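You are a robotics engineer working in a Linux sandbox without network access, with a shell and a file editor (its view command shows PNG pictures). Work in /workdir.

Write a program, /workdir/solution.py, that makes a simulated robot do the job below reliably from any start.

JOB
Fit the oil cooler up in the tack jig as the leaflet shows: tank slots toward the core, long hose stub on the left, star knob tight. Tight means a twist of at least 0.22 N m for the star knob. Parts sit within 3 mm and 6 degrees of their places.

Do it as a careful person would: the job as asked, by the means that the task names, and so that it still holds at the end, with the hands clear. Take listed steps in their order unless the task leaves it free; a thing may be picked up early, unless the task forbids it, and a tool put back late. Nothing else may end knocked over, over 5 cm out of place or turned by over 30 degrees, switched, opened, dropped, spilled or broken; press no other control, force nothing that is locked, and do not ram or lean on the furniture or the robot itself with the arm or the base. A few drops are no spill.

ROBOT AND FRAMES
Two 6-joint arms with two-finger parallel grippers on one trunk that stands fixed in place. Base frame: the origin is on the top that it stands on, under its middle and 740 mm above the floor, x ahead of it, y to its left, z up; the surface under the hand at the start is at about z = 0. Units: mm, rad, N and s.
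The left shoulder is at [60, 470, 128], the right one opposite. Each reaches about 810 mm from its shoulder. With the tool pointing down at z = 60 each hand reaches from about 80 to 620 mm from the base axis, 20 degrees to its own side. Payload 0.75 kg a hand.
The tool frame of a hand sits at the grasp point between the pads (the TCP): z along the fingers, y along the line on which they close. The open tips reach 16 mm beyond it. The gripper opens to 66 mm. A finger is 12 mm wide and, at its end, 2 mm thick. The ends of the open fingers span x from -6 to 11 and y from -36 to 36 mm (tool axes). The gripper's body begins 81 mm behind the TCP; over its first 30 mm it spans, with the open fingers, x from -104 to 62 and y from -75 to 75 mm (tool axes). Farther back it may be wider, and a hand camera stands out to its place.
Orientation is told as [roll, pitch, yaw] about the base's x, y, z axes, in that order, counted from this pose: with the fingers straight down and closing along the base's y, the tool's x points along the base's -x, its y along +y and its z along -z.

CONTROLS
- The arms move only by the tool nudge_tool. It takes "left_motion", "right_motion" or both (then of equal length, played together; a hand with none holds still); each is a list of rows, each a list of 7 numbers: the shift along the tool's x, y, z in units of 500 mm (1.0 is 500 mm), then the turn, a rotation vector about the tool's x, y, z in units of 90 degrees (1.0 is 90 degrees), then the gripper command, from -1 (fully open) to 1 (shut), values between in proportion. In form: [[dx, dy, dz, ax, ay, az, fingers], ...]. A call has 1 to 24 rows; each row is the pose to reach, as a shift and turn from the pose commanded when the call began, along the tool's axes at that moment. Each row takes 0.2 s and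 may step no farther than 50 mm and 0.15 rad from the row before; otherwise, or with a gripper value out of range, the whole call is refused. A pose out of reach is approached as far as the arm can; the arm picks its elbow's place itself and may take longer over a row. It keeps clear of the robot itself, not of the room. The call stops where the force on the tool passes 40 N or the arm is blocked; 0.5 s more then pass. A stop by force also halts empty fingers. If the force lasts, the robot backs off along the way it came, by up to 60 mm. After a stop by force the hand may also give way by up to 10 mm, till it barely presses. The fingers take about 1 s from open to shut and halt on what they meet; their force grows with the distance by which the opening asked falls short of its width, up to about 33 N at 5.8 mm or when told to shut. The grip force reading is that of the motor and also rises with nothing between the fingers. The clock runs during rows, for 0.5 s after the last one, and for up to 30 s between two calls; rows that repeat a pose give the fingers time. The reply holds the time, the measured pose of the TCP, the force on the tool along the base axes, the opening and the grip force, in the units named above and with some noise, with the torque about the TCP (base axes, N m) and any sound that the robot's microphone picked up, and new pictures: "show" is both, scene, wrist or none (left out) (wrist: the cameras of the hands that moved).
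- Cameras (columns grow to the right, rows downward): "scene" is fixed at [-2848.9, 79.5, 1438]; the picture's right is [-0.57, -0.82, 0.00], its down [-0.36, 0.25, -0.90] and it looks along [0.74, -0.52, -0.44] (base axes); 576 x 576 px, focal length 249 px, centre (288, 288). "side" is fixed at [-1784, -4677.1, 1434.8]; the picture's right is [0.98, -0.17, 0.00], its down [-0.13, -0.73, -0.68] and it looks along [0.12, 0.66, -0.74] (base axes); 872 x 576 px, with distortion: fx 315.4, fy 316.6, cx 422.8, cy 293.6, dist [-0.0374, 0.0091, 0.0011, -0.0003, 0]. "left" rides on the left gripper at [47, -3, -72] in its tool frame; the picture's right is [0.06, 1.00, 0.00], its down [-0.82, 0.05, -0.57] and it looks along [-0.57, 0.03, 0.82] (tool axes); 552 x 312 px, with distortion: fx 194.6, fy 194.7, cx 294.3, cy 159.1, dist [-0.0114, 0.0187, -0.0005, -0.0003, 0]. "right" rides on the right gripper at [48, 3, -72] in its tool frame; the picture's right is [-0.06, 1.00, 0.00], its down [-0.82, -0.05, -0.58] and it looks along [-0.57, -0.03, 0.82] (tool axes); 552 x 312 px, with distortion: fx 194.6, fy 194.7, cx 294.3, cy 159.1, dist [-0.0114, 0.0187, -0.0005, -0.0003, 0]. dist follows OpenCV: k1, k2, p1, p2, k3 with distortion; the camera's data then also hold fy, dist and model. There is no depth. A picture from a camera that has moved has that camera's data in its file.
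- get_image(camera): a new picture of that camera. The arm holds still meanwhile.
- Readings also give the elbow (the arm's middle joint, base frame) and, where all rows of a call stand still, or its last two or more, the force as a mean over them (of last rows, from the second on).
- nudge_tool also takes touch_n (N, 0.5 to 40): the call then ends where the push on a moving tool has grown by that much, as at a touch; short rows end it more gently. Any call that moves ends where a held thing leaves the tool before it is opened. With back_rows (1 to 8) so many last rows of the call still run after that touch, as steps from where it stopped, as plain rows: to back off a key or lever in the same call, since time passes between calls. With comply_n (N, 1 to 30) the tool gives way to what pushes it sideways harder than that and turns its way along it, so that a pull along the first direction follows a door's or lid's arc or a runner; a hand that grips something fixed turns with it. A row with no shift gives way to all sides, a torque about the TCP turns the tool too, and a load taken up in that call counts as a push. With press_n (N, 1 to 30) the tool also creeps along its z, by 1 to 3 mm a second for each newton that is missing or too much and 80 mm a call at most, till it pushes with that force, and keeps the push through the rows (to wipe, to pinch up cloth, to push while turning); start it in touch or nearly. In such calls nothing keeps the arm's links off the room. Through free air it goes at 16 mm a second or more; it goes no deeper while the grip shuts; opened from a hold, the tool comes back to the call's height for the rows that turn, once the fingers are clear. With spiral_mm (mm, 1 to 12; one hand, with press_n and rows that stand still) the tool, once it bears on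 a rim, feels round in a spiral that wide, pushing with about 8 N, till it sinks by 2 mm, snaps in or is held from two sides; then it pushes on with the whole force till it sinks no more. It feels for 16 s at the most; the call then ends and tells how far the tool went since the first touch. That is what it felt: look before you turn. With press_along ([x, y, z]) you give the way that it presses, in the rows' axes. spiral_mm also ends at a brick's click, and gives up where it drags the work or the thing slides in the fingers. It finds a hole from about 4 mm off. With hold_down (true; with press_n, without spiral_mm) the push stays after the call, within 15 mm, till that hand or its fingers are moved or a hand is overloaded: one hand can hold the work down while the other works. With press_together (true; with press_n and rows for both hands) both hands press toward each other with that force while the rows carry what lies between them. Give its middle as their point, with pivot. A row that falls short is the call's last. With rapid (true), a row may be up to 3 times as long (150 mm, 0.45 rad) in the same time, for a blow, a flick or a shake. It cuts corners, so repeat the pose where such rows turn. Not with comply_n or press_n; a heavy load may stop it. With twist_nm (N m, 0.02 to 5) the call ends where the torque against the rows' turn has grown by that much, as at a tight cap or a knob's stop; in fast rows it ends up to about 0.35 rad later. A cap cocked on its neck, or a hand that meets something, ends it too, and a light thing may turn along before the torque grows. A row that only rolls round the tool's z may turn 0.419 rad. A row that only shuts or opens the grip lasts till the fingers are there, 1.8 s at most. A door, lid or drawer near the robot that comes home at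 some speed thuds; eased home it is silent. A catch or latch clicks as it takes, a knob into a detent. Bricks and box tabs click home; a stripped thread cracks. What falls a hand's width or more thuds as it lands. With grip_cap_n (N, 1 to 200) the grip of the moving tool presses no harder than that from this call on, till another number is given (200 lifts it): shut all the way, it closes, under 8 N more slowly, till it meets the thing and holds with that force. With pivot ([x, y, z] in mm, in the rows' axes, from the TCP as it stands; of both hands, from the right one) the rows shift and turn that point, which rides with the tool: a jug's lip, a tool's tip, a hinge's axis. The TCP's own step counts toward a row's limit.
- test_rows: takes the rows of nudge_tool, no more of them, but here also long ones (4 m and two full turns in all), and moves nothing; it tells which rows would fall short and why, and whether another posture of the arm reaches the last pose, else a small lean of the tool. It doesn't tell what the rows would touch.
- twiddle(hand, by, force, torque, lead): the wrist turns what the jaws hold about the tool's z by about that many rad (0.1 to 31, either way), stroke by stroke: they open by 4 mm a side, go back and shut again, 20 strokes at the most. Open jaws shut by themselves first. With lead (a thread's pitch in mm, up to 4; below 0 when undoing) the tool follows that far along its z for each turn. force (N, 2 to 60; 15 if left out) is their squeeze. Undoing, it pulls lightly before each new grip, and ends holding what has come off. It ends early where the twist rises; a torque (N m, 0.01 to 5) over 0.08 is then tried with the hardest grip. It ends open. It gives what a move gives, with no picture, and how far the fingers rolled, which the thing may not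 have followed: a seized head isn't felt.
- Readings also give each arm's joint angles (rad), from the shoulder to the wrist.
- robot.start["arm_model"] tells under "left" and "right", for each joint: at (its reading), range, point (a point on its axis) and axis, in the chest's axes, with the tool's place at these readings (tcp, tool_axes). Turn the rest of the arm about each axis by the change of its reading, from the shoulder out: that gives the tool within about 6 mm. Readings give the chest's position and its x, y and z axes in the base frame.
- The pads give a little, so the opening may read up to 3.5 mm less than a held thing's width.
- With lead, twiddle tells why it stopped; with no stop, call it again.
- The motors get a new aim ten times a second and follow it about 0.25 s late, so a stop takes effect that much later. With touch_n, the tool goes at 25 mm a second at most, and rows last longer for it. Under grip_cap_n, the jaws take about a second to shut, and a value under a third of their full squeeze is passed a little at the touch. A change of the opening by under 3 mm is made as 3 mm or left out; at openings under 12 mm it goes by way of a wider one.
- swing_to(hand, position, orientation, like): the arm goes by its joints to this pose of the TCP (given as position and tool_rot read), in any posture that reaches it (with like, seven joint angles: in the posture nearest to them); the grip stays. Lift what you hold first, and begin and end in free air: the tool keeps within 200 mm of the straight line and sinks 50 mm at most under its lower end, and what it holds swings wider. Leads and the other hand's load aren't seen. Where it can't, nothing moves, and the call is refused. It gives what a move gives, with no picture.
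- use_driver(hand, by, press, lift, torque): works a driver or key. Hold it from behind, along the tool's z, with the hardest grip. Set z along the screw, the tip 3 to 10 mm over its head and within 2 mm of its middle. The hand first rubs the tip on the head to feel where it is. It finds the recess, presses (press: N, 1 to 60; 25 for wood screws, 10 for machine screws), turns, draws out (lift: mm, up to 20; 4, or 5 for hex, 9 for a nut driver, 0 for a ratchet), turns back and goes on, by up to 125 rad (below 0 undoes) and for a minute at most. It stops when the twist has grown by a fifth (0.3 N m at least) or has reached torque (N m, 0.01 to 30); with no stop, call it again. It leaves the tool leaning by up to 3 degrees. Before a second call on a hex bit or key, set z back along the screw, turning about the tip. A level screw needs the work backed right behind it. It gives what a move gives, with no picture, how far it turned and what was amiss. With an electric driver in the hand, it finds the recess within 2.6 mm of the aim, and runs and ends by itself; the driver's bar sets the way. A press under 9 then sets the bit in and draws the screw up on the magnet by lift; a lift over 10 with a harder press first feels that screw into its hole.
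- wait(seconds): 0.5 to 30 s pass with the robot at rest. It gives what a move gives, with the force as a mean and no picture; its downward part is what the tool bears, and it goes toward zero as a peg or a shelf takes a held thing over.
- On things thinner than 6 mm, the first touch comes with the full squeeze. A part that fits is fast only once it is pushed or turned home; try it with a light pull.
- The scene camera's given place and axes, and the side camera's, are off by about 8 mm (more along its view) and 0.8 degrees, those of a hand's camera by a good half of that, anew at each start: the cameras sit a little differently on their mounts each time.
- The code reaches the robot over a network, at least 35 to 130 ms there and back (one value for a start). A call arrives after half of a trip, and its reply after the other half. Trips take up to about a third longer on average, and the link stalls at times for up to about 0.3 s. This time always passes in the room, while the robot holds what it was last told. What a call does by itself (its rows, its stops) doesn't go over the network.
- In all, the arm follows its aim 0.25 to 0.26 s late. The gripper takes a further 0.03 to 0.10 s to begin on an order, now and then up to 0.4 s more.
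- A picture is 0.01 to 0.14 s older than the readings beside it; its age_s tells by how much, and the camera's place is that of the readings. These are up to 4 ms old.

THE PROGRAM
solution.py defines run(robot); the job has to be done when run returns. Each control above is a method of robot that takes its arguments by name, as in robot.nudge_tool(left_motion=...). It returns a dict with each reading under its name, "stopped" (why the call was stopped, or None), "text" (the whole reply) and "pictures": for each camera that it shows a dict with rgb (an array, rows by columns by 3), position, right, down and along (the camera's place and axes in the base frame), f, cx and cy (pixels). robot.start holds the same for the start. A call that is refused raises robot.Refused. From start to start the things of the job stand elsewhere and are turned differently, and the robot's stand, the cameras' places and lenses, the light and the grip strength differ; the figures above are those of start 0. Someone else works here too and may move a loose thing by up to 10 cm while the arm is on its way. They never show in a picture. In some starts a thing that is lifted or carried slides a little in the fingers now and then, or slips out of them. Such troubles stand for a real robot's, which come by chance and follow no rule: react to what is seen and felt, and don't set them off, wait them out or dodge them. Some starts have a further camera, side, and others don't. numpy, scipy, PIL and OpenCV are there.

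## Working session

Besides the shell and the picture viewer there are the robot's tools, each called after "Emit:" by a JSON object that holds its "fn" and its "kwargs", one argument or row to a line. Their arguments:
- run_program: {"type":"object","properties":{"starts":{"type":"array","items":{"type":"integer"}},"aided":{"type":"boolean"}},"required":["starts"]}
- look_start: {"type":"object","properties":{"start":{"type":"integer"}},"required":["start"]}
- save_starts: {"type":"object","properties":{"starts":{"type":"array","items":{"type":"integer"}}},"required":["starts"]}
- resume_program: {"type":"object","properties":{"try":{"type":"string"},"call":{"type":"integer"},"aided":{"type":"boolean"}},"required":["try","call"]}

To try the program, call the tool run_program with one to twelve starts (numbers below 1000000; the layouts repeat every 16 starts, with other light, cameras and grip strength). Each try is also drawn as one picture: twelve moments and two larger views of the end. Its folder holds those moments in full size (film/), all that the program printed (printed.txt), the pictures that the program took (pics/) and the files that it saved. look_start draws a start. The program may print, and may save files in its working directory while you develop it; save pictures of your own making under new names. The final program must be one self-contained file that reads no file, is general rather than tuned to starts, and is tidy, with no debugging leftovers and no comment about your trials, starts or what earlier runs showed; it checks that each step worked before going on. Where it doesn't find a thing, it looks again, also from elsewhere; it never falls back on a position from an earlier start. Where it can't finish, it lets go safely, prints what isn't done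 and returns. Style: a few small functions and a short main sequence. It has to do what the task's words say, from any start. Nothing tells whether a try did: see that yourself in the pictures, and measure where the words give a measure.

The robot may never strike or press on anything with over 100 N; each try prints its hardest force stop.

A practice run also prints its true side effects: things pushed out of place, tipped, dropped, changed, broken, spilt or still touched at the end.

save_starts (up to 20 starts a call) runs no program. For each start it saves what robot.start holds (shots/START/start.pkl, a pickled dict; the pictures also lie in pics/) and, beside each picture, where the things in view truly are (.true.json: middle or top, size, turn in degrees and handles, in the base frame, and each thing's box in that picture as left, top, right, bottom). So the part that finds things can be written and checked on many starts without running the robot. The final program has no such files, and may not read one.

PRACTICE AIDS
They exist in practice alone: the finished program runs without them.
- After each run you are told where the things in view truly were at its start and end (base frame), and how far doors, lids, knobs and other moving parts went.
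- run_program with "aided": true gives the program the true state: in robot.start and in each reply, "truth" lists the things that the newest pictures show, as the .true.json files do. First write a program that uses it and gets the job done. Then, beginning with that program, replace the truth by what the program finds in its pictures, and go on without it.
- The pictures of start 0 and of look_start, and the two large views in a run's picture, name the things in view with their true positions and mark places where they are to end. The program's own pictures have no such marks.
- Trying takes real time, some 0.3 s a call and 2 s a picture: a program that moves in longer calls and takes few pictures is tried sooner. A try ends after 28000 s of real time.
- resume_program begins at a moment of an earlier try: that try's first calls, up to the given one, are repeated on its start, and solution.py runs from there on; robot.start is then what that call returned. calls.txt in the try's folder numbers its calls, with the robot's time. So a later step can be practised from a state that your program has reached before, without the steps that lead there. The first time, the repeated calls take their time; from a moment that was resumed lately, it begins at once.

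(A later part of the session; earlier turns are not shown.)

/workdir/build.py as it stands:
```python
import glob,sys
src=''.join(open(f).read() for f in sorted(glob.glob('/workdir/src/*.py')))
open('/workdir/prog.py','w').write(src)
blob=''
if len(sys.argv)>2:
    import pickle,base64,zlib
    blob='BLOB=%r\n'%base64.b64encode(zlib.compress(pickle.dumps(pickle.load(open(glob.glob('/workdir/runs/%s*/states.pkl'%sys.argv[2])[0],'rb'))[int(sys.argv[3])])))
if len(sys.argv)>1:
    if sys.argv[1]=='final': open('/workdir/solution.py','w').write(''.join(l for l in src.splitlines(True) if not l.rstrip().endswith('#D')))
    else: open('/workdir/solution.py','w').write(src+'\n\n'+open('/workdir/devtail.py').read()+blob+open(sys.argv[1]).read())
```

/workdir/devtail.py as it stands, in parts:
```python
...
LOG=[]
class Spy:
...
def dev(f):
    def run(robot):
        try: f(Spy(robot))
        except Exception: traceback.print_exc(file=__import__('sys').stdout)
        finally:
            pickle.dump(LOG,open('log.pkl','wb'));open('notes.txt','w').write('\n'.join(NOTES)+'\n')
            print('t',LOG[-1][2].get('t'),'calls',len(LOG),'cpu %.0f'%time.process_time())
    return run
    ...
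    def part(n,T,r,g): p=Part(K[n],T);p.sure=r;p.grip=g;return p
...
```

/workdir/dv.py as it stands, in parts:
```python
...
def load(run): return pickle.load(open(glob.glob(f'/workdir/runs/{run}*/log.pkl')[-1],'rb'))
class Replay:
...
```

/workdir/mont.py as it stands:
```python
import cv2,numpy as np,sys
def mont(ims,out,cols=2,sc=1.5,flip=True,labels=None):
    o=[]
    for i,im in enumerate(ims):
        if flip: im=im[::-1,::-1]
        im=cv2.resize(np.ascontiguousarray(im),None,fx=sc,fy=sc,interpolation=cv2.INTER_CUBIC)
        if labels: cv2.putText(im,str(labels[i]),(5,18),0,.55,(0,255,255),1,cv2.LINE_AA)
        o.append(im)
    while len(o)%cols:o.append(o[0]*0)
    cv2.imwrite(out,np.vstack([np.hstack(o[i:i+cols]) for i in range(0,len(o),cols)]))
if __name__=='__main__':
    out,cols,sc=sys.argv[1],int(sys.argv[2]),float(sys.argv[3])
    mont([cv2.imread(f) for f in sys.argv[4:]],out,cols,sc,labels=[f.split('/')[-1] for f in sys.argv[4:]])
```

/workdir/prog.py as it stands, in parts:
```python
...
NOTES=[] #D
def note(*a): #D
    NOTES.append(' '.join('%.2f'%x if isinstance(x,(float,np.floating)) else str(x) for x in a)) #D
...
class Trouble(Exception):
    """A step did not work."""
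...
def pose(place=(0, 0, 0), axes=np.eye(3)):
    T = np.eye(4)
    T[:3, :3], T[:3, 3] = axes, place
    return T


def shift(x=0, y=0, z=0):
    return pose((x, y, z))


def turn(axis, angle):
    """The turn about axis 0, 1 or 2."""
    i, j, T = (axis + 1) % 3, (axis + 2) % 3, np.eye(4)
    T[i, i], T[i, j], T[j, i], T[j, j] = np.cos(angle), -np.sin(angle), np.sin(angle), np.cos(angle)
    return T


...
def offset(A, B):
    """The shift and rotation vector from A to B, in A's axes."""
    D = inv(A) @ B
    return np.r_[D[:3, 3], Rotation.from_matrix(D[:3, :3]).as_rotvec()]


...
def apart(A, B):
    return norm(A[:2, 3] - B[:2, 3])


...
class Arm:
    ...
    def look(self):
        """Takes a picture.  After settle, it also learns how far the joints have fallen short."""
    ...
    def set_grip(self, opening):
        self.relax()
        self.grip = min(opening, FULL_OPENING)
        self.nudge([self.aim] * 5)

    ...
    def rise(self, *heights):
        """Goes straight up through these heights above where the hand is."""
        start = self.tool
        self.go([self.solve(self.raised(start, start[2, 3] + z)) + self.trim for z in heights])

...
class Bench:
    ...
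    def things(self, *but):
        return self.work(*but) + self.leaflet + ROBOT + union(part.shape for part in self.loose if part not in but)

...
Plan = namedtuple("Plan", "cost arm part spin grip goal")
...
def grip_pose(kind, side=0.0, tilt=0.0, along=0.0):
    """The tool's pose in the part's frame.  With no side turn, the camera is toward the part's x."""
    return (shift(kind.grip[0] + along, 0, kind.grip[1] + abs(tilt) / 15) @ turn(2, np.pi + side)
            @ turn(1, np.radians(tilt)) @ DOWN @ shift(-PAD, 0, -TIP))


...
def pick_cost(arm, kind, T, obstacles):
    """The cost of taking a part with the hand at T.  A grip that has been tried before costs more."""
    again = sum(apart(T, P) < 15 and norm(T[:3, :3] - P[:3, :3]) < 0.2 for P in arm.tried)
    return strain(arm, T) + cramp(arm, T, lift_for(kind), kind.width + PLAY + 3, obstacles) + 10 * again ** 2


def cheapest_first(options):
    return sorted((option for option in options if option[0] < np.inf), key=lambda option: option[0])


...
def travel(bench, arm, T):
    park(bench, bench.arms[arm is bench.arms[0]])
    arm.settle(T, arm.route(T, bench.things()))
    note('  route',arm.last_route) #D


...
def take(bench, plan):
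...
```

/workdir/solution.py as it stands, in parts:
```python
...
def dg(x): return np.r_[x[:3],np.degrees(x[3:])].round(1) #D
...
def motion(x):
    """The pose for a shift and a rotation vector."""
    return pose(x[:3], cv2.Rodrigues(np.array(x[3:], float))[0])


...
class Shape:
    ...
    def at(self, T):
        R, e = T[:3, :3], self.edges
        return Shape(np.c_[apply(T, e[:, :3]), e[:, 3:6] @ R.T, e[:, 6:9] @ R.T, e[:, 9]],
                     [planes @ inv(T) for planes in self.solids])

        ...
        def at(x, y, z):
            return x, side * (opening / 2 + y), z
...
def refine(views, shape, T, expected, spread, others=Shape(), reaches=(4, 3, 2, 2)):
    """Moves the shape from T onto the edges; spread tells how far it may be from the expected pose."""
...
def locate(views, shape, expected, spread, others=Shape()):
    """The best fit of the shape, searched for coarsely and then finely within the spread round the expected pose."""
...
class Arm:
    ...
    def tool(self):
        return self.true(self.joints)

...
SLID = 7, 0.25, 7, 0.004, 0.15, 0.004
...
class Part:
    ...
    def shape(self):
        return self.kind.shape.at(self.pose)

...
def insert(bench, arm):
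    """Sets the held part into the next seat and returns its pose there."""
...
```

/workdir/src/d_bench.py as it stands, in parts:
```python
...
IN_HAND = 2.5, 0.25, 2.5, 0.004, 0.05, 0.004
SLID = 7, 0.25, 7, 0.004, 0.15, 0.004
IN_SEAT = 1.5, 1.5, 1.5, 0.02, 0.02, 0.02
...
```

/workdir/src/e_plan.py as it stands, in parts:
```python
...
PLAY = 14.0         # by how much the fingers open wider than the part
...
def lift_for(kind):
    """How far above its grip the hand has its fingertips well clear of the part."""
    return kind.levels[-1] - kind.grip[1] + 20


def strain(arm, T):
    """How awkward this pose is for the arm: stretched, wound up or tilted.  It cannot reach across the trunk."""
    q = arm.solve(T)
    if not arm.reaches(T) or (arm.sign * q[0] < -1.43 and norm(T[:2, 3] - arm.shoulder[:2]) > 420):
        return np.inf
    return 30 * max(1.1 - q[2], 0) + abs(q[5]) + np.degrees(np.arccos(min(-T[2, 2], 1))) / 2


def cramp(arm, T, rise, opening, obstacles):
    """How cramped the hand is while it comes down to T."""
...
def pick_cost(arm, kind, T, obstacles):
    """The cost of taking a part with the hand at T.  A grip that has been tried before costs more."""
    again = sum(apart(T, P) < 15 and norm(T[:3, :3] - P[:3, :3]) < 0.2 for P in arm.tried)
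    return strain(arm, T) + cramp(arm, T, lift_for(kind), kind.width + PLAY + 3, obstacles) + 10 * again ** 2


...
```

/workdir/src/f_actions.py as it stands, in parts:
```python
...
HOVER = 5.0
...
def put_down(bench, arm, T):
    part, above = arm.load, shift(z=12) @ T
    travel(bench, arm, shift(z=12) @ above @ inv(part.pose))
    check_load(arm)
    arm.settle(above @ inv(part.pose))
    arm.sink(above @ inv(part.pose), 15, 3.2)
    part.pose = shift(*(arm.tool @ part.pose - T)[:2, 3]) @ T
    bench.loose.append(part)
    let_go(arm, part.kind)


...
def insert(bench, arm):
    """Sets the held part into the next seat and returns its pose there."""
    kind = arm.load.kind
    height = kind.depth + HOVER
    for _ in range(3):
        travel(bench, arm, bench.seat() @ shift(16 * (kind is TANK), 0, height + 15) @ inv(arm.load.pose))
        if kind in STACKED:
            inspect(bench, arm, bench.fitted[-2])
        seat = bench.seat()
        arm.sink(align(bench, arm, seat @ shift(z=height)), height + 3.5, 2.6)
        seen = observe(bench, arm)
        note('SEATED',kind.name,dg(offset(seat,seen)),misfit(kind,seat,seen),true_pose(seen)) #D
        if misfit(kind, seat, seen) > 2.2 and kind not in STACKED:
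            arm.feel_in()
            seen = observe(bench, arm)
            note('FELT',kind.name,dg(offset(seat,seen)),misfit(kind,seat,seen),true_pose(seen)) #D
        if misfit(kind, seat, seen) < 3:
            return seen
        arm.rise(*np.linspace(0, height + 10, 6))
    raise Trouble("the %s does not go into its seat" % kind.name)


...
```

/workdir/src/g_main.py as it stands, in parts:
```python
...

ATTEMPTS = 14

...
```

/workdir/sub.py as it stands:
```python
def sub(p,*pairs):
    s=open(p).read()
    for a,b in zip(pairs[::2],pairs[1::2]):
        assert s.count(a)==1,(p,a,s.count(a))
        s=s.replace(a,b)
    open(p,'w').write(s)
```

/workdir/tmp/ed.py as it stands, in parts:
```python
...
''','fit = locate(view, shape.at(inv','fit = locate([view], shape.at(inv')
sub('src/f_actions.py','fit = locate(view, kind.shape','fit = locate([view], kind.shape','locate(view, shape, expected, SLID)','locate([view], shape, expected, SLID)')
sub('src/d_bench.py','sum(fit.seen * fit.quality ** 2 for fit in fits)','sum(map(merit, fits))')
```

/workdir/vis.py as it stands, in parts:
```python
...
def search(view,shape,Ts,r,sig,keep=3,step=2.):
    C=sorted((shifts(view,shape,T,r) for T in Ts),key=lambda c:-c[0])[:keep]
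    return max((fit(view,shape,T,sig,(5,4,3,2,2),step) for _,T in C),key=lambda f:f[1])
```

```bash
cd /workdir && python3 - <<'E'
import glob,re,collections,numpy as np
Q=collections.defaultdict(list)
for f in glob.glob('runs/02[2-9]*/notes.txt')+glob.glob('runs/033*/notes.txt'):
    for l in open(f):
        m=re.search(r'FINAL (.*?) q ([\d.]+)',l)
        if m: Q[m[1]].append(float(m[2]))
for k,v in Q.items(): print(k,len(v),np.sort(v)[:8],np.median(v))
E
grep -h -e 'SEATED lid' runs/029*/notes.txt runs/033*/notes.txt | cut -c1-110; cat runs/032_start10[38]/printed.txt; cat runs/032*/printed.txt | sort | uniq -c | sort -rn
```

```text
foot plate 64 [0.68 0.68 0.69 0.69 0.7  0.7  0.7  0.71] 0.74
core 31 [0.75 0.78 0.79 0.79 0.79 0.79 0.79 0.8 ] 0.82
tank 61 [0.58 0.59 0.6  0.62 0.64 0.65 0.66 0.66] 0.73
lid 60 [0.55 0.55 0.59 0.6  0.6  0.61 0.61 0.61] 0.68
long hose stub 30 [0.31 0.37 0.38 0.4  0.41 0.46 0.46 0.46] 0.505
short boss 30 [0.3  0.31 0.36 0.39 0.4  0.43 0.46 0.5 ] 0.625
strap 31 [0.55 0.58 0.6  0.64 0.65 0.66 0.67 0.68] 0.71
star knob 31 [0.27 0.29 0.34 0.37 0.38 0.39 0.41 0.42] 0.48
tight 31 [0.19 0.23 0.27 0.28 0.29 0.3  0.3  0.33] 0.36
#202 SEATED lid [-0.2 -0.5 -0.6 -0.3  0.5 -0.1] 0.54 ('slotted tank', [248.0, 150.0, 54.0], 90.0)
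#229 SEATED lid [-0.5 -0.5 -0.1  0.1 -0.6 -0. ] 0.70 ('slotted tank', [248.0, -49.0, 54.0], -90.0)
#163 SEATED lid [-0.2 -1.1 -0.2 -0.4 -3.4  0. ] 1.12 ('tank lid', [250.0, 148.0, 92.0], 90.0)
#184 SEATED lid [ 0.4  0.5  1.1 -0.3 -0.4  0.1] 1.29 ('tank lid', [248.0, -51.0, 92.0], 90.0)
#236 SEATED lid [-0.8 -0.9 -0.3 -0.2  1.3 -0.1] 1.22 ('tank lid', [250.0, 148.0, 92.0], -90.0)
#266 SEATED lid [2.  0.8 0.  0.2 0.4 0.1] 2.18 ('tank lid', [249.0, -51.0, 92.0], -90.0)
#187 SEATED lid [-0.7 -1.4 -0.7 -0.1 -1.9 -0.1] 1.56 ('tank lid', [250.0, 149.0, 92.0], 90.0)
#216 SEATED lid [ 1.1  0.4 -0.1  0.2 -0.2 -0. ] 1.16 ('tank lid', [248.0, -51.0, 92.0], 90.0)
#185 SEATED lid [-1.  -1.   0.6 -0.1  1.4 -0.1] 1.42 ('slotted tank', [249.0, 149.0, 54.0], 90.0)
#210 SEATED lid [-2.9 -0.3 -0.5  0.   1.  -0.4] 2.94 ('tank lid', [248.0, -48.0, 92.0], 90.0)
#175 SEATED lid [-0.4 -1.4 -0.3 -0.1 -0.5  0.1] 1.47 ('tank lid', [250.0, 149.0, 92.0], 90.0)
#210 SEATED lid [-0.6 -0.2 -0.1  0.1 -1.3 -0. ] 0.61 ('slotted tank', [248.0, -49.0, 54.0], -90.0)
#210 SEATED lid [-0.8 -0.7 -0.4 -0.  -0.5  0. ] 1.08 ('slotted tank', [249.0, 149.0, 54.0], 90.0)
#231 SEATED lid [ 1.3  1.4 -0.1  0.3 -0.2 -0.1] 1.95 ('tank lid', [249.0, -51.0, 92.0], 90.0)
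#186 SEATED lid [-0.6 -0.8 -0.6 -0.2 -0.8 -0.3] 0.96 ('tank lid', [249.0, 150.0, 92.0], 90.0)
#258 SEATED lid [-0.   0.9 -0.1  0.2 -0.3 -0.2] 0.89 ('tank lid', [249.0, -51.0, 92.0], -90.0)
#187 SEATED lid [-0.3 -1.3 -0.  -0.2 -1.1 -0.1] 1.29 ('slotted tank', [199.0, 199.0, 54.0], 90.0)
#207 SEATED lid [-2.5 -2.3  4.4 -0.1 -0.2 -0. ] 4.46 ('tank lid', [196.0, 3.0, 97.0], 90.0)
#216 SEATED lid [-0.8 -0.5 -0.2 -0.1 -1.  -0.2] 0.93 ('slotted tank', [198.0, 2.0, 54.0], -90.0)
#179 SEATED lid [-0.9 -0.6 -0.4 -0.4 -0.7 -0.1] 1.06 ('slotted tank', [199.0, 199.0, 54.0], 90.0)
#198 SEATED lid [ 0.2  1.1 -0.3  0.1  0.  -0. ] 1.08 ('tank lid', [199.0, 0.0, 92.0], -90.0)
#174 SEATED lid [-0.5 -0.7 -0.9 -0.2 -0.2 -0.1] 0.86 ('slotted tank', [249.0, 149.0, 54.0], 90.0)
#200 SEATED lid [-0.   0.4  1.9  0.3 -1.  -0. ] 2.35 ('slotted tank', [248.0, -50.0, 54.0], -90.0)
#178 SEATED lid [-1.3 -1.2 -0.  -0.2  1.7  0.1] 1.77 ('slotted tank', [250.0, 148.0, 54.0], 91.0)
#199 SEATED lid [-1.2 -0.6 -0.7 -0.   0.2 -0.3] 1.36 ('slotted tank', [248.0, -49.0, 54.0], -90.0)
#175 SEATED lid [-0.7 -0.5  0.3  0.1 -1.4 -0.2] 0.84 ('slotted tank', [249.0, 148.0, 54.0], 90.0)
#194 SEATED lid [ 0.   1.   1.2  0.2 -0.5 -0. ] 1.46 ('slotted tank', [248.0, -50.0, 54.0], -90.0)
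#176 SEATED lid [-1.2 -0.7 -0.4 -0.2  1.8  0.1] 1.35 ('tank lid', [250.0, 148.0, 92.0], -90.0)
#199 SEATED lid [-0.  -0.6 -0.4 -0.1 -2.2 -0. ] 0.57 ('slotted tank', [248.0, -48.0, 54.0], -90.0)
Trouble: the lid does not go into its seat.
The oil cooler is fitted up and the star knob is tight.
Trouble: the lid does not go into its seat.
The oil cooler is fitted up and the star knob is tight.
     12 Trouble: the star knob is not found.
     11 The oil cooler is fitted up and the star knob is tight.
      6 Trouble: the short boss is not found.
      3 Trouble: the short boss is not where it was seen.
      2 Trouble: the lid does not go into its seat.
      2 Trouble: the foot plate has left the hand.
      1 Trouble: there is no free way for the left arm.
      1 Trouble: the star knob has left the hand.
      1 Trouble: the short boss has left the hand.
      1 Trouble: the short boss does not go into its seat.
      1 Trouble: the lid is not where it was seen.
      1 Trouble: the lid has left the hand.
      1 Trouble: the core has left the hand.
      1 Not done: fitting a star knob, tightening the star knob.
```

```bash
cd /workdir && export OMP_NUM_THREADS=1 OPENBLAS_NUM_THREADS=1 && ls runs/032_start103; cat > t25.py <<'E'
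# final true offsets from the seats, from aided logs
from dv import *
SE=[('foot plate',0,112,20),('foot plate',0,-112,20),('small core',0,0,55),('slotted tank',0,99,54),('slotted tank',0,-99,54),('tank lid',0,99,92),('tank lid',0,-99,92),('long hose stub',0,99,112),('short threaded boss',0,-99,102),('hold-down strap',33,0,103),('star knob',42,0,121.5)]
for run in sorted(sum([glob.glob('runs/%s*'%a) for a in sys.argv[1:]],[])):
    log=pickle.load(open(run+'/log.pkl','rb'));last={};J=None
    for n,k,o in log:
        for t in o.get('truth') or []:
            if t['name']=='tack jig': J=np.array(t['centre'])*(1,1,0)-(23,0,0);yaw=t['yaw']
            for i,s in enumerate(SE):
                if J is not None and s[0]==t['name'] and norm(np.array(t['centre'])-J-s[1:])<15: last[i]=np.r_[np.array(t['centre'])-J-s[1:],t['tilt']]
    print(run[-11:],J[:2],' '.join('%d,%d%s'%(*last[i][:2],'z%d'%last[i][2] if abs(last[i][2])>.6 else '') +('t%d'%last[i][3] if last[i][3] else '') if i in last else '-' for i in range(11)))
E
python3 t25.py 029 033 02[345]
```

```text
calls.txt
film
film.png
pics
printed.txt
solution.py
023_start33 [247.  50.] 1,0 1,1 1,0 2,0 1,0 2,1 1,0 2,1 1,0 1,1 1,0
023_start34 [247.  51.] 1,0 1,1 0,1 1,0 1,1 2,1 0,1 2,0 0,1 0,1 1,0
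023_start36 [247.  50.] 0,0 1,0 1,1 2,1 1,0 2,0 1,0 2,0 1,0 1,1 1,0
023_start37 [248.  50.] 0,-1 0,0 1,0 0,-1 0,1 0,0 0,1 1,0 1,1 0,0 0,0
023_start38 [248.  50.] 0,0 0,1 0,1 1,0 0,1 1,1 0,1 1,1 0,1 -1,0 0,0
023_start39 [248.  50.] 1,0 0,1 0,1 1,0 -1,1 2,0 -1,1 2,-1 -1,1 0,1t180 0,0
023_start40 [247.  50.] 2,0 1,1 1,1 2,0 1,1 2,0 1,1 2,-1 1,2 1,1 1,0
023_start42 [198. 100.] 0,0 0,0 0,-1 0,0 0,0 1,0 0,0 1,0 0,0 0,1 0,0
023_start45 [247.  50.] 1,-1 1,0 1,0 2,-1 0,0 2,-1 0,0 2,-1 0,0 1,1 1,0
023_start47 [247.  50.] 2,0 1,0 1,0 2,-1 1,0 3,0 1,0 3,0 0,0 1,1 1,0
024_start19 [247.  50.] 1,0 0,1 1,1 1,0 1,1 2,0 1,1 2,0 1,1 1,1 1,0
025_start19 [247.  50.] 1,0 0,1 1,1 1,0 1,1 2,0 1,1 2,-1 1,1 - -
029_start48 [247.  50.] 1,0 0,0 1,0 1,1 0,0 1,1 1,0 1,1 0,0 0,1 1,0
029_start49 [248.  50.] 1,0 0,0 0,0 1,-1 0,0 2,-1 0,0 2,-1 0,1 0,1 0,0
029_start50 [247.  51.] 1,-1 1,1 1,0 2,-1 1,0 2,-1 1,0 2,-1 1,0 1,1 1,0
029_start51 [248.  50.] 1,0 0,0 0,1 1,0 0,0 1,0 -1,0 2,0 -1,0 0,1 0,0
029_start52 [247.  51.] 1,0 1,0 1,0 2,-1 1,0 2,-1 1,0 2,-1 1,1 0,-1 1,0
029_start53 [247.  50.] 2,0 1,0 0,0 2,0 1,1 2,0 1,1 3,1 0,1 1,0 1,0
029_start54 [248.  50.] 1,0 0,0 0,0 1,0 1,0 1,0 0,0 1,0 0,0 -1,0 0,0
029_start55 [248.  50.] 0,0 0,0 1,-1 0,0 - - - - - - -
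029_start56 [247.  50.] 2,0 1,0 0,1 2,0 1,1 2,0 1,1 3,0 1,1 1,1 1,0
029_start57 [197. 100.] 1,0 1,1 1,1 2,0 1,1 2,0 0,0 2,1 0,0 1,1 1,0
029_start58 [197. 100.] 2,0 1,1 2,0 2,0 1,1 2,-1 1,1 2,-1 1,1 2,0 1,0
029_start59 [247.  51.] 1,0 0,0 0,0 1,0 0,0 1,0 0,0 2,0 0,0 0,1 0,0
33_start100 [247.  51.] 2,-1 1,0 1,0 2,-1 1,-1 2,0 1,-1 2,0 0,-1 0,0 1,0
33_start103 [247.  50.] 2,0 2,0 1,1 2,0 2,1 2,0 1,1 3,-1 1,1 1,0 1,0
33_start106 [198. 100.] 0,0 -1,0 - - - - - - - - -
33_start108 [247.  50.] 2,0 1,1 1,0 2,0 1,1 3,-1 -1,1 3,-1 -1,1 1,1 1,0
```

```bash
cd /workdir && export OMP_NUM_THREADS=1 OPENBLAS_NUM_THREADS=1 && python3 - <<'E'
from sub import sub
sub('src/e_plan.py',
'''    """How awkward this pose is for the arm: stretched, wound up or tilted.  It cannot reach across the trunk."""''',
'''    """How awkward a pose is for the arm: stretched, wound up, tilted or tried before.  It cannot cross the trunk."""''',
'''    return 30 * max(1.1 - q[2], 0) + abs(q[5]) + np.degrees(np.arccos(min(-T[2, 2], 1))) / 2
''','''    again = sum(norm(T[:3, 3] - P[:3, 3]) < 15 and norm(T[:3, :3] - P[:3, :3]) < 0.2 for P in arm.tried)
    return 30 * max(1.1 - q[2], 0) + abs(q[5]) + np.degrees(np.arccos(min(-T[2, 2], 1))) / 2 + 10 * again ** 2
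''',
'''    """The cost of taking a part with the hand at T.  A grip that has been tried before costs more."""
    again = sum(apart(T, P) < 15 and norm(T[:3, :3] - P[:3, :3]) < 0.2 for P in arm.tried)
    return strain(arm, T) + cramp(arm, T, lift_for(kind), kind.width + PLAY + 3, obstacles) + 10 * again ** 2
''','''    return strain(arm, T) + cramp(arm, T, lift_for(kind), kind.width + PLAY + 3, obstacles)
''')
sub('src/f_actions.py','''    part, above = arm.load, shift(z=12) @ T
''','''    part, above = arm.load, shift(z=12) @ T
    arm.tried.append(T @ inv(part.pose))
''','''    height = kind.depth + HOVER
''','''    height, miss = kind.depth + HOVER, np.zeros(2)
''','''seat @ shift(z=height)), height + 3.5, 2.6)''','''seat @ shift(*-miss, height)), height + 3.5, 2.6)''',
'''        arm.rise(*np.linspace(0, height + 10, 6))
''','''        miss = (miss + 0.6 * offset(seat, seen)[:2]).clip(-1, 1)
        arm.rise(*np.linspace(0, height + 10, 6))
''')
sub('src/d_bench.py','SLID = 7, 0.25, 7, 0.004, 0.15, 0.004','SLID = 7, 0.6, 7, 0.04, 0.15, 0.004')
sub('src/g_main.py','ATTEMPTS = 14','ATTEMPTS = 16')
E
python3 build.py; grep -h 'held q' runs/029*/notes.txt | awk '{d=$5-$4; if(d>0.04) n++; t++} END{print n,t}'; cat t16.py | head -40; ls runs/029_start55 runs/022_start19 | grep pkl; ls runs/*/held.pkl
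```

```text
14 538
from dv import *
log=load(sys.argv[1]);last=None
for i,(n,k,o) in enumerate(log[:int(sys.argv[3])]):
    s=[ (t['centre'],t['yaw'],t['tilt']) for t in o.get('truth') or [] if sys.argv[2] in t['name']]
    if s and s!=last: print(i,n,s,o.get('left_position'),o.get('left_ft_force'));last=s
held.pkl
log.pkl
states.pkl
held.pkl
log.pkl
states.pkl
runs/015_start10/held.pkl
runs/015_start2/held.pkl
runs/015_start4/held.pkl
runs/015_start5/held.pkl
runs/015_start6/held.pkl
runs/015_start7/held.pkl
runs/022_start19/held.pkl
runs/029_start55/held.pkl
```

```bash
cd /workdir && export OMP_NUM_THREADS=1 OPENBLAS_NUM_THREADS=1 && cat > t26.py <<'E'
# replays runs with their own code and compares two SLID spreads at each check_load
import sys,importlib.util,glob,pickle,os,numpy as np
sys.path.insert(0,'/workdir')
from dv import Replay
for name in sys.argv[1:]:
    run=glob.glob('/workdir/runs/%s*'%name)[0]
    sp=importlib.util.spec_from_file_location('sol',run+'/solution.py');m=importlib.util.module_from_spec(sp);sp.loader.exec_module(m)
    os.makedirs('/workdir/tmp/rp',exist_ok=True);os.chdir('/workdir/tmp/rp');m.shown=lambda *a:0
    old=m.check_load;N=[0]
    def cl(arm):
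        load=arm.load;before=load.pose;view=old(arm);shape=load.kind.shape.at(m.inv(load.grip))
        e=arm.tool@m.motion(m.offset(m.inv(before),load.grip)*(1,0,1,0,1,0))
        f=m.refine([view],shape,e,e,m.IN_HAND);a=m.locate(view,shape,e,m.SLID);b=m.locate(view,shape,e,(7,.6,7,.04,.15,.004));N[0]+=1
        if max(a.quality,b.quality)>f.quality+.04: print(name,len(m.LOG),load.kind.name,'%.2f %.2f %.2f'%(f.quality,a.quality,b.quality),m.dg(m.offset(f.pose,a.pose)),m.dg(m.offset(f.pose,b.pose)),flush=True)
        return view
    m.check_load=cl;m.run(Replay(name));print(N)
E
timeout 575 python3 t26.py 033_start103 033_start108 029_start57
```

```text
The oil cooler is fitted up and the star knob is tight.
t 738.8 calls 381 cpu 175
[45]
033_start108 200 lid 0.65 0.71 0.71 [-0.4 -0.   0.5 -0.   3.5  0. ] [-0.4  0.   0.5  0.2  3.5  0. ]
The oil cooler is fitted up and the star knob is tight.
t 707.5 calls 366 cpu 382
[46]
029_start57 208 lid 0.58 0.58 0.63 [-0.   0.  -0.   0.   0.2 -0. ] [ 0.1 -0.3 -0.2 -1.3  0.1 -0. ]
```

```bash
cd /workdir && cat > x_job.py <<'E'
# practice: the whole job, with some parts dropped on purpose when their turn comes
def drop(b,part,rng,near):
    kind=part.kind;obstacles=b.things(part);sides=max(kind.turns,2)
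    picks=cheapest_first((pick_cost(arm,kind,part.pose@g,obstacles),arm,g) for arm in b.arms for k in range(sides) for t in (-48,48,-40,40) for g in [grip_pose(kind,2*np.pi*k/sides,t)])
    for cost,arm,g in picks[:6]:
        sign=np.sign(g[0,2]) or 1;ang=np.radians(rng.uniform(85,130));h=rng.uniform(40,60);mid=shift(z=kind.levels[-1]/2)
        places=[b.jig@shift(108,y) for y in (-130,-90,90,130)]+[b.jig@shift(x,y) for x in (0,50) for y in (-173,173)] if near else [part.pose@shift(dx,dy) for dx in(-30,0,30) for dy in (-30,0,30)]
        goals=[shift(z=h)@P@mid@turn(2,k*np.pi/4)@turn(1,sign*ang)@inv(mid) for k in range(8) for P in places]
        goals=cheapest_first((strain(arm,T@g)+3*cramp(arm,T@g,60,kind.width+PLAY,obstacles),T) for T in goals)
        if not goals: continue
        take(b,Plan(0,arm,part,np.eye(4),g,None));travel(b,arm,goals[0][1]@inv(part.pose));b.last_taken=goals[0][1]
        arm.load=None;arm.set_grip(66);arm.rise(20,50);arm.look();note('DROPPED',kind.name,near,[(t['centre'],t['tilt']) for t in LOG[-1][2]['truth'] if kind.name.split()[-1] in t['name']]);print(NOTES[-1])
        raise Trouble('dropped on purpose')
_fit_part=fit_part;STATE={}
def fit_part(b,kind):
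    if not STATE:
        rng=STATE['rng']=np.random.default_rng(int(abs(b.loose[0].pose[0,3])*1000));STATE['steps']={int(rng.choice([5,6])):True,int(rng.choice([7,8])):bool(rng.integers(2)),10:bool(rng.integers(2))}
    if len(b.fitted) in STATE['steps']:
        drop(b,next(p for p in b.loose if p.kind is kind),STATE['rng'],STATE['steps'].pop(len(b.fitted)))
    _fit_part(b,kind)
run=dev(run)
E
python3 build.py x_job.py
```

```text
(no output)
```

Emit:
{"fn": "run_program", "kwargs": {
  "starts": [20,25,30,35],
  "aided": true
}}

```text
start 20: the program ran to its end; ended at 2033 s after 965 calls; force stops 0; side effects: none; picture: runs/038_start20/film.png
truly, at the start (base frame, mm): small core middle [407.0, 500.0, 43.0], turned 116.0 degrees; foot plate middle [352.0, 264.0, 8.0], turned 25.0 degrees; slotted tank middle [214.0, 391.0, 38.0], turned -110.0 degrees; tank lid middle [493.0, 164.0, 6.0], turned -8.0 degrees; slotted tank middle [399.0, -279.0, 38.0], turned -163.0 degrees; tank lid middle [371.0, -176.0, 6.0], turned 29.0 degrees; short threaded boss middle [457.0, -254.0, 12.0], turned -3.0 degrees; star knob middle [259.0, -337.0, 14.0], turned 7.0 degrees; tack jig middle [271.0, 50.0, 61.0], turned -90.0 degrees; leaflet middle [698.0, 11.0, 133.0], turned -87.0 degrees
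truly, at the end (base frame, mm): small core middle [248.0, 50.0, 55.0], turned 90.0 degrees; hold-down strap middle [280.0, 51.0, 103.0], turned -90.0 degrees; slotted tank middle [249.0, 149.0, 54.0], turned 90.0 degrees; tank lid middle [249.0, 149.0, 92.0], turned -90.0 degrees; foot plate middle [248.0, -62.0, 20.0], turned -90.0 degrees; slotted tank middle [248.0, -49.0, 54.0], turned -90.0 degrees; tank lid middle [248.0, -49.0, 92.0], turned 90.0 degrees; long hose stub middle [249.0, 150.0, 112.0], turned 91.0 degrees; short threaded boss middle [248.0, -50.0, 102.0], turned 50.0 degrees; star knob middle [290.0, 50.0, 122.0], turned -55.0 degrees; wide fin middle [247.0, -495.0, 5.0], turned -90.0 degrees; wide fin middle [332.0, -495.0, 5.0], turned -90.0 degrees; narrow fin middle [407.0, -495.0, 5.0], turned -90.0 degrees; long bar middle [460.0, -495.0, 5.0], turned -90.0 degrees; long bar middle [505.0, -495.0, 5.0], turned -90.0 degrees; short bar middle [355.0, -685.0, 5.0], turned 0.0 degrees
#189 DROPPED lid True [([249.0, 150.0, 92.0], 0), ([355.0, -23.0, 12.0], 29)]
Trouble: dropped on purpose.
Trouble: the lid is not where it was seen.
#338 DROPPED short boss False []
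Trouble: dropped on purpose.
Trouble: the short boss had fallen over.
#505 DROPPED star knob True []
Trouble: dropped on purpose.
Trouble: the fingers did not close round the star knob.
Trouble: the fingers do not get down beside the star knob.
Trouble: the fingers do not get down beside the star knob.
Trouble: the star knob had fallen over.
Trouble: the star knob had fallen over.
The oil cooler is fitted up and the star knob is tight.
t 2033.0 calls 966 cpu 531

start 25: the program ran to its end; ended at 487 s after 246 calls; force stops 0; side effects: none; picture: runs/038_start25/film.png
truly, at the start (base frame, mm): small core middle [511.0, 368.0, 43.0], turned 76.0 degrees; hold-down strap middle [327.0, -168.0, 5.0], turned -68.0 degrees; foot plate middle [367.0, 208.0, 8.0], turned 16.0 degrees; slotted tank middle [340.0, 425.0, 38.0], turned -22.0 degrees; tank lid middle [363.0, 21.0, 6.0], turned -52.0 degrees; foot plate middle [482.0, -29.0, 8.0], turned -59.0 degrees; slotted tank middle [361.0, -80.0, 38.0], turned -153.0 degrees; short threaded boss middle [275.0, -93.0, 12.0], turned 94.0 degrees; star knob middle [290.0, -280.0, 14.0], turned 149.0 degrees; tack jig middle [221.0, 100.0, 61.0], turned -90.0 degrees; leaflet middle [675.0, 78.0, 133.0], turned -89.0 degrees
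truly, at the end (base frame, mm): small core middle [198.0, 99.0, 55.0], turned 90.0 degrees; hold-down strap middle [327.0, -168.0, 5.0], turned -68.0 degrees; foot plate middle [199.0, 212.0, 20.0], turned 90.0 degrees; slotted tank middle [199.0, 199.0, 54.0], turned 90.0 degrees; tank lid middle [363.0, 21.0, 6.0], turned -52.0 degrees; slotted tank middle [198.0, 1.0, 54.0], turned -90.0 degrees; tank lid middle [161.0, -309.0, 6.0], turned 11.0 degrees; short threaded boss middle [275.0, -93.0, 12.0], turned 94.0 degrees; star knob middle [290.0, -280.0, 14.0], turned 149.0 degrees; wide fin middle [197.0, -445.0, 5.0], turned -90.0 degrees; wide fin middle [282.0, -445.0, 5.0], turned -90.0 degrees; narrow fin middle [357.0, -445.0, 5.0], turned -90.0 degrees; long bar middle [410.0, -445.0, 5.0], turned -90.0 degrees; long bar middle [455.0, -445.0, 5.0], turned -90.0 degrees; brazing fixture middle [210.0, -680.0, 47.0], turned -90.0 degrees; tack jig middle [221.0, 100.0, 61.0], turned -90.0 degrees
Trouble: the core has left the hand.
Trouble: the right arm does not reach far enough.
Trouble: the right arm does not reach far enough.
Trouble: the right arm does not reach far enough.
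Trouble: the right arm does not reach far enough.
Trouble: the right arm does not reach far enough.
Trouble: the right arm does not reach far enough.
Trouble: the right arm does not reach far enough.
Trouble: the right arm does not reach far enough.
Trouble: the right arm does not reach far enough.
Trouble: the right arm does not reach far enough.
Trouble: the right arm does not reach far enough.
Trouble: the right arm does not reach far enough.
Trouble: the right arm does not reach far enough.
Trouble: the right arm does not reach far enough.
Trouble: the right arm does not reach far enough.
Trouble: the right arm does not reach far enough.
Not done: fitting a lid, fitting a lid, fitting a long hose stub, fitting a short boss, fitting a strap, fitting a star knob, tightening the star knob.
t 486.7 calls 247 cpu 196

start 30: the program ran to its end; ended at 1876 s after 899 calls; force stops 0; side effects: none; picture: runs/038_start30/film.png
truly, at the start (base frame, mm): small core middle [527.0, 447.0, 43.0], turned 136.0 degrees; hold-down strap middle [385.0, -4.0, 5.0], turned 160.0 degrees; foot plate middle [110.0, 31.0, 8.0], turned -116.0 degrees; slotted tank middle [292.0, 249.0, 38.0], turned 4.0 degrees; tank lid middle [446.0, 140.0, 6.0], turned -159.0 degrees; foot plate middle [488.0, -72.0, 8.0], turned 47.0 degrees; slotted tank middle [336.0, -215.0, 38.0], turned 39.0 degrees; tank lid middle [422.0, -195.0, 6.0], turned 62.0 degrees; star knob middle [306.0, -292.0, 14.0], turned -173.0 degrees; tack jig middle [271.0, 50.0, 61.0], turned -90.0 degrees; leaflet middle [690.0, 24.0, 133.0], turned -91.0 degrees
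truly, at the end (base frame, mm): small core middle [249.0, 50.0, 55.0], turned 90.0 degrees; hold-down strap middle [385.0, -4.0, 5.0], turned 160.0 degrees; foot plate middle [249.0, 162.0, 20.0], turned 90.0 degrees; slotted tank middle [249.0, 149.0, 54.0], turned 90.0 degrees; foot plate middle [248.0, -62.0, 20.0], turned -90.0 degrees; slotted tank middle [248.0, -49.0, 54.0], turned -90.0 degrees; tank lid middle [366.0, -59.0, 13.0], turned 145.0 degrees; long hose stub middle [150.0, 184.0, 22.0], turned 173.0 degrees; star knob middle [306.0, -292.0, 14.0], turned -173.0 degrees; wide fin middle [247.0, -495.0, 5.0], turned -90.0 degrees; wide fin middle [332.0, -495.0, 5.0], turned -90.0 degrees; narrow fin middle [407.0, -495.0, 5.0], turned -90.0 degrees; long bar middle [460.0, -495.0, 5.0], turned -90.0 degrees; long bar middle [505.0, -495.0, 5.0], turned -90.0 degrees; brazing fixture middle [260.0, -730.0, 47.0], turned -90.0 degrees
#222 DROPPED lid True [([249.0, 149.0, 92.0], 0), ([366.0, -59.0, 13.0], 163)]
Trouble: dropped on purpose.
Trouble: the lid had fallen over.
Trouble: the lid had fallen over.
Trouble: the lid had fallen over.
Trouble: the lid had fallen over.
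Trouble: the lid had fallen over.
Trouble: the lid had fallen over.
Trouble: the lid had fallen over.
Trouble: the lid had fallen over.
Trouble: the lid had fallen over.
Trouble: the lid had fallen over.
Trouble: the lid had fallen over.
Trouble: the lid had fallen over.
Trouble: the lid had fallen over.
Trouble: the lid had fallen over.
Trouble: the lid had fallen over.
Not done: fitting a lid, fitting a long hose stub, fitting a short boss, fitting a strap, fitting a star knob, tightening the star knob.
t 1876.2 calls 900 cpu 631

start 35: the program ran to its end; ended at 1372 s after 672 calls; force stops 0; side effects: none; picture: runs/038_start35/film.png
truly, at the start (base frame, mm): small core middle [506.0, 381.0, 43.0], turned -18.0 degrees; foot plate middle [429.0, 204.0, 8.0], turned 148.0 degrees; slotted tank middle [343.0, 335.0, 38.0], turned 81.0 degrees; tank lid middle [204.0, 343.0, 6.0], turned -74.0 degrees; foot plate middle [426.0, -154.0, 8.0], turned 172.0 degrees; slotted tank middle [310.0, -160.0, 38.0], turned -135.0 degrees; long hose stub middle [230.0, 271.0, 22.0], turned 132.0 degrees; short threaded boss middle [446.0, -237.0, 12.0], turned -129.0 degrees; narrow fin middle [407.0, -495.0, 5.0], turned -90.0 degrees; wide fin middle [332.0, -495.0, 5.0], turned -90.0 degrees; long bar middle [460.0, -495.0, 5.0], turned -90.0 degrees; long bar middle [505.0, -495.0, 5.0], turned -90.0 degrees; wide fin middle [247.0, -495.0, 5.0], turned -90.0 degrees; short bar middle [355.0, -685.0, 5.0], turned 0.0 degrees; graphite block middle [423.0, -730.0, 5.0], turned -90.0 degrees; pressure bar middle [496.0, -730.0, 5.0], turned -90.0 degrees
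truly, at the end (base frame, mm): small core middle [248.0, 51.0, 55.0], turned -90.0 degrees; hold-down strap middle [282.0, 50.0, 103.0], turned -90.0 degrees; slotted tank middle [249.0, 150.0, 54.0], turned 90.0 degrees; tank lid middle [248.0, -49.0, 92.0], turned 90.0 degrees; slotted tank middle [248.0, -49.0, 54.0], turned -90.0 degrees; tank lid middle [249.0, 150.0, 92.0], turned 90.0 degrees; long hose stub middle [249.0, 150.0, 112.0], turned 100.0 degrees; short threaded boss middle [249.0, -49.0, 102.0], turned 5.0 degrees; star knob middle [290.0, 50.0, 122.0], turned -180.0 degrees; wide fin middle [247.0, -495.0, 5.0], turned -90.0 degrees; wide fin middle [332.0, -495.0, 5.0], turned -90.0 degrees; narrow fin middle [407.0, -495.0, 5.0], turned -90.0 degrees; long bar middle [460.0, -495.0, 5.0], turned -90.0 degrees; long bar middle [505.0, -495.0, 5.0], turned -90.0 degrees; brazing fixture middle [260.0, -730.0, 47.0], turned -90.0 degrees
#226 DROPPED short boss False []
Trouble: dropped on purpose.
Trouble: the short boss had fallen over.
Trouble: the strap is not where it was seen.
#453 DROPPED star knob True [([368.0, -2.0, 15.0], 60)]
Trouble: dropped on purpose.
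Trouble: the star knob had fallen over.
The oil cooler is fitted up and the star knob is tight.
t 1372.1 calls 673 cpu 366
```

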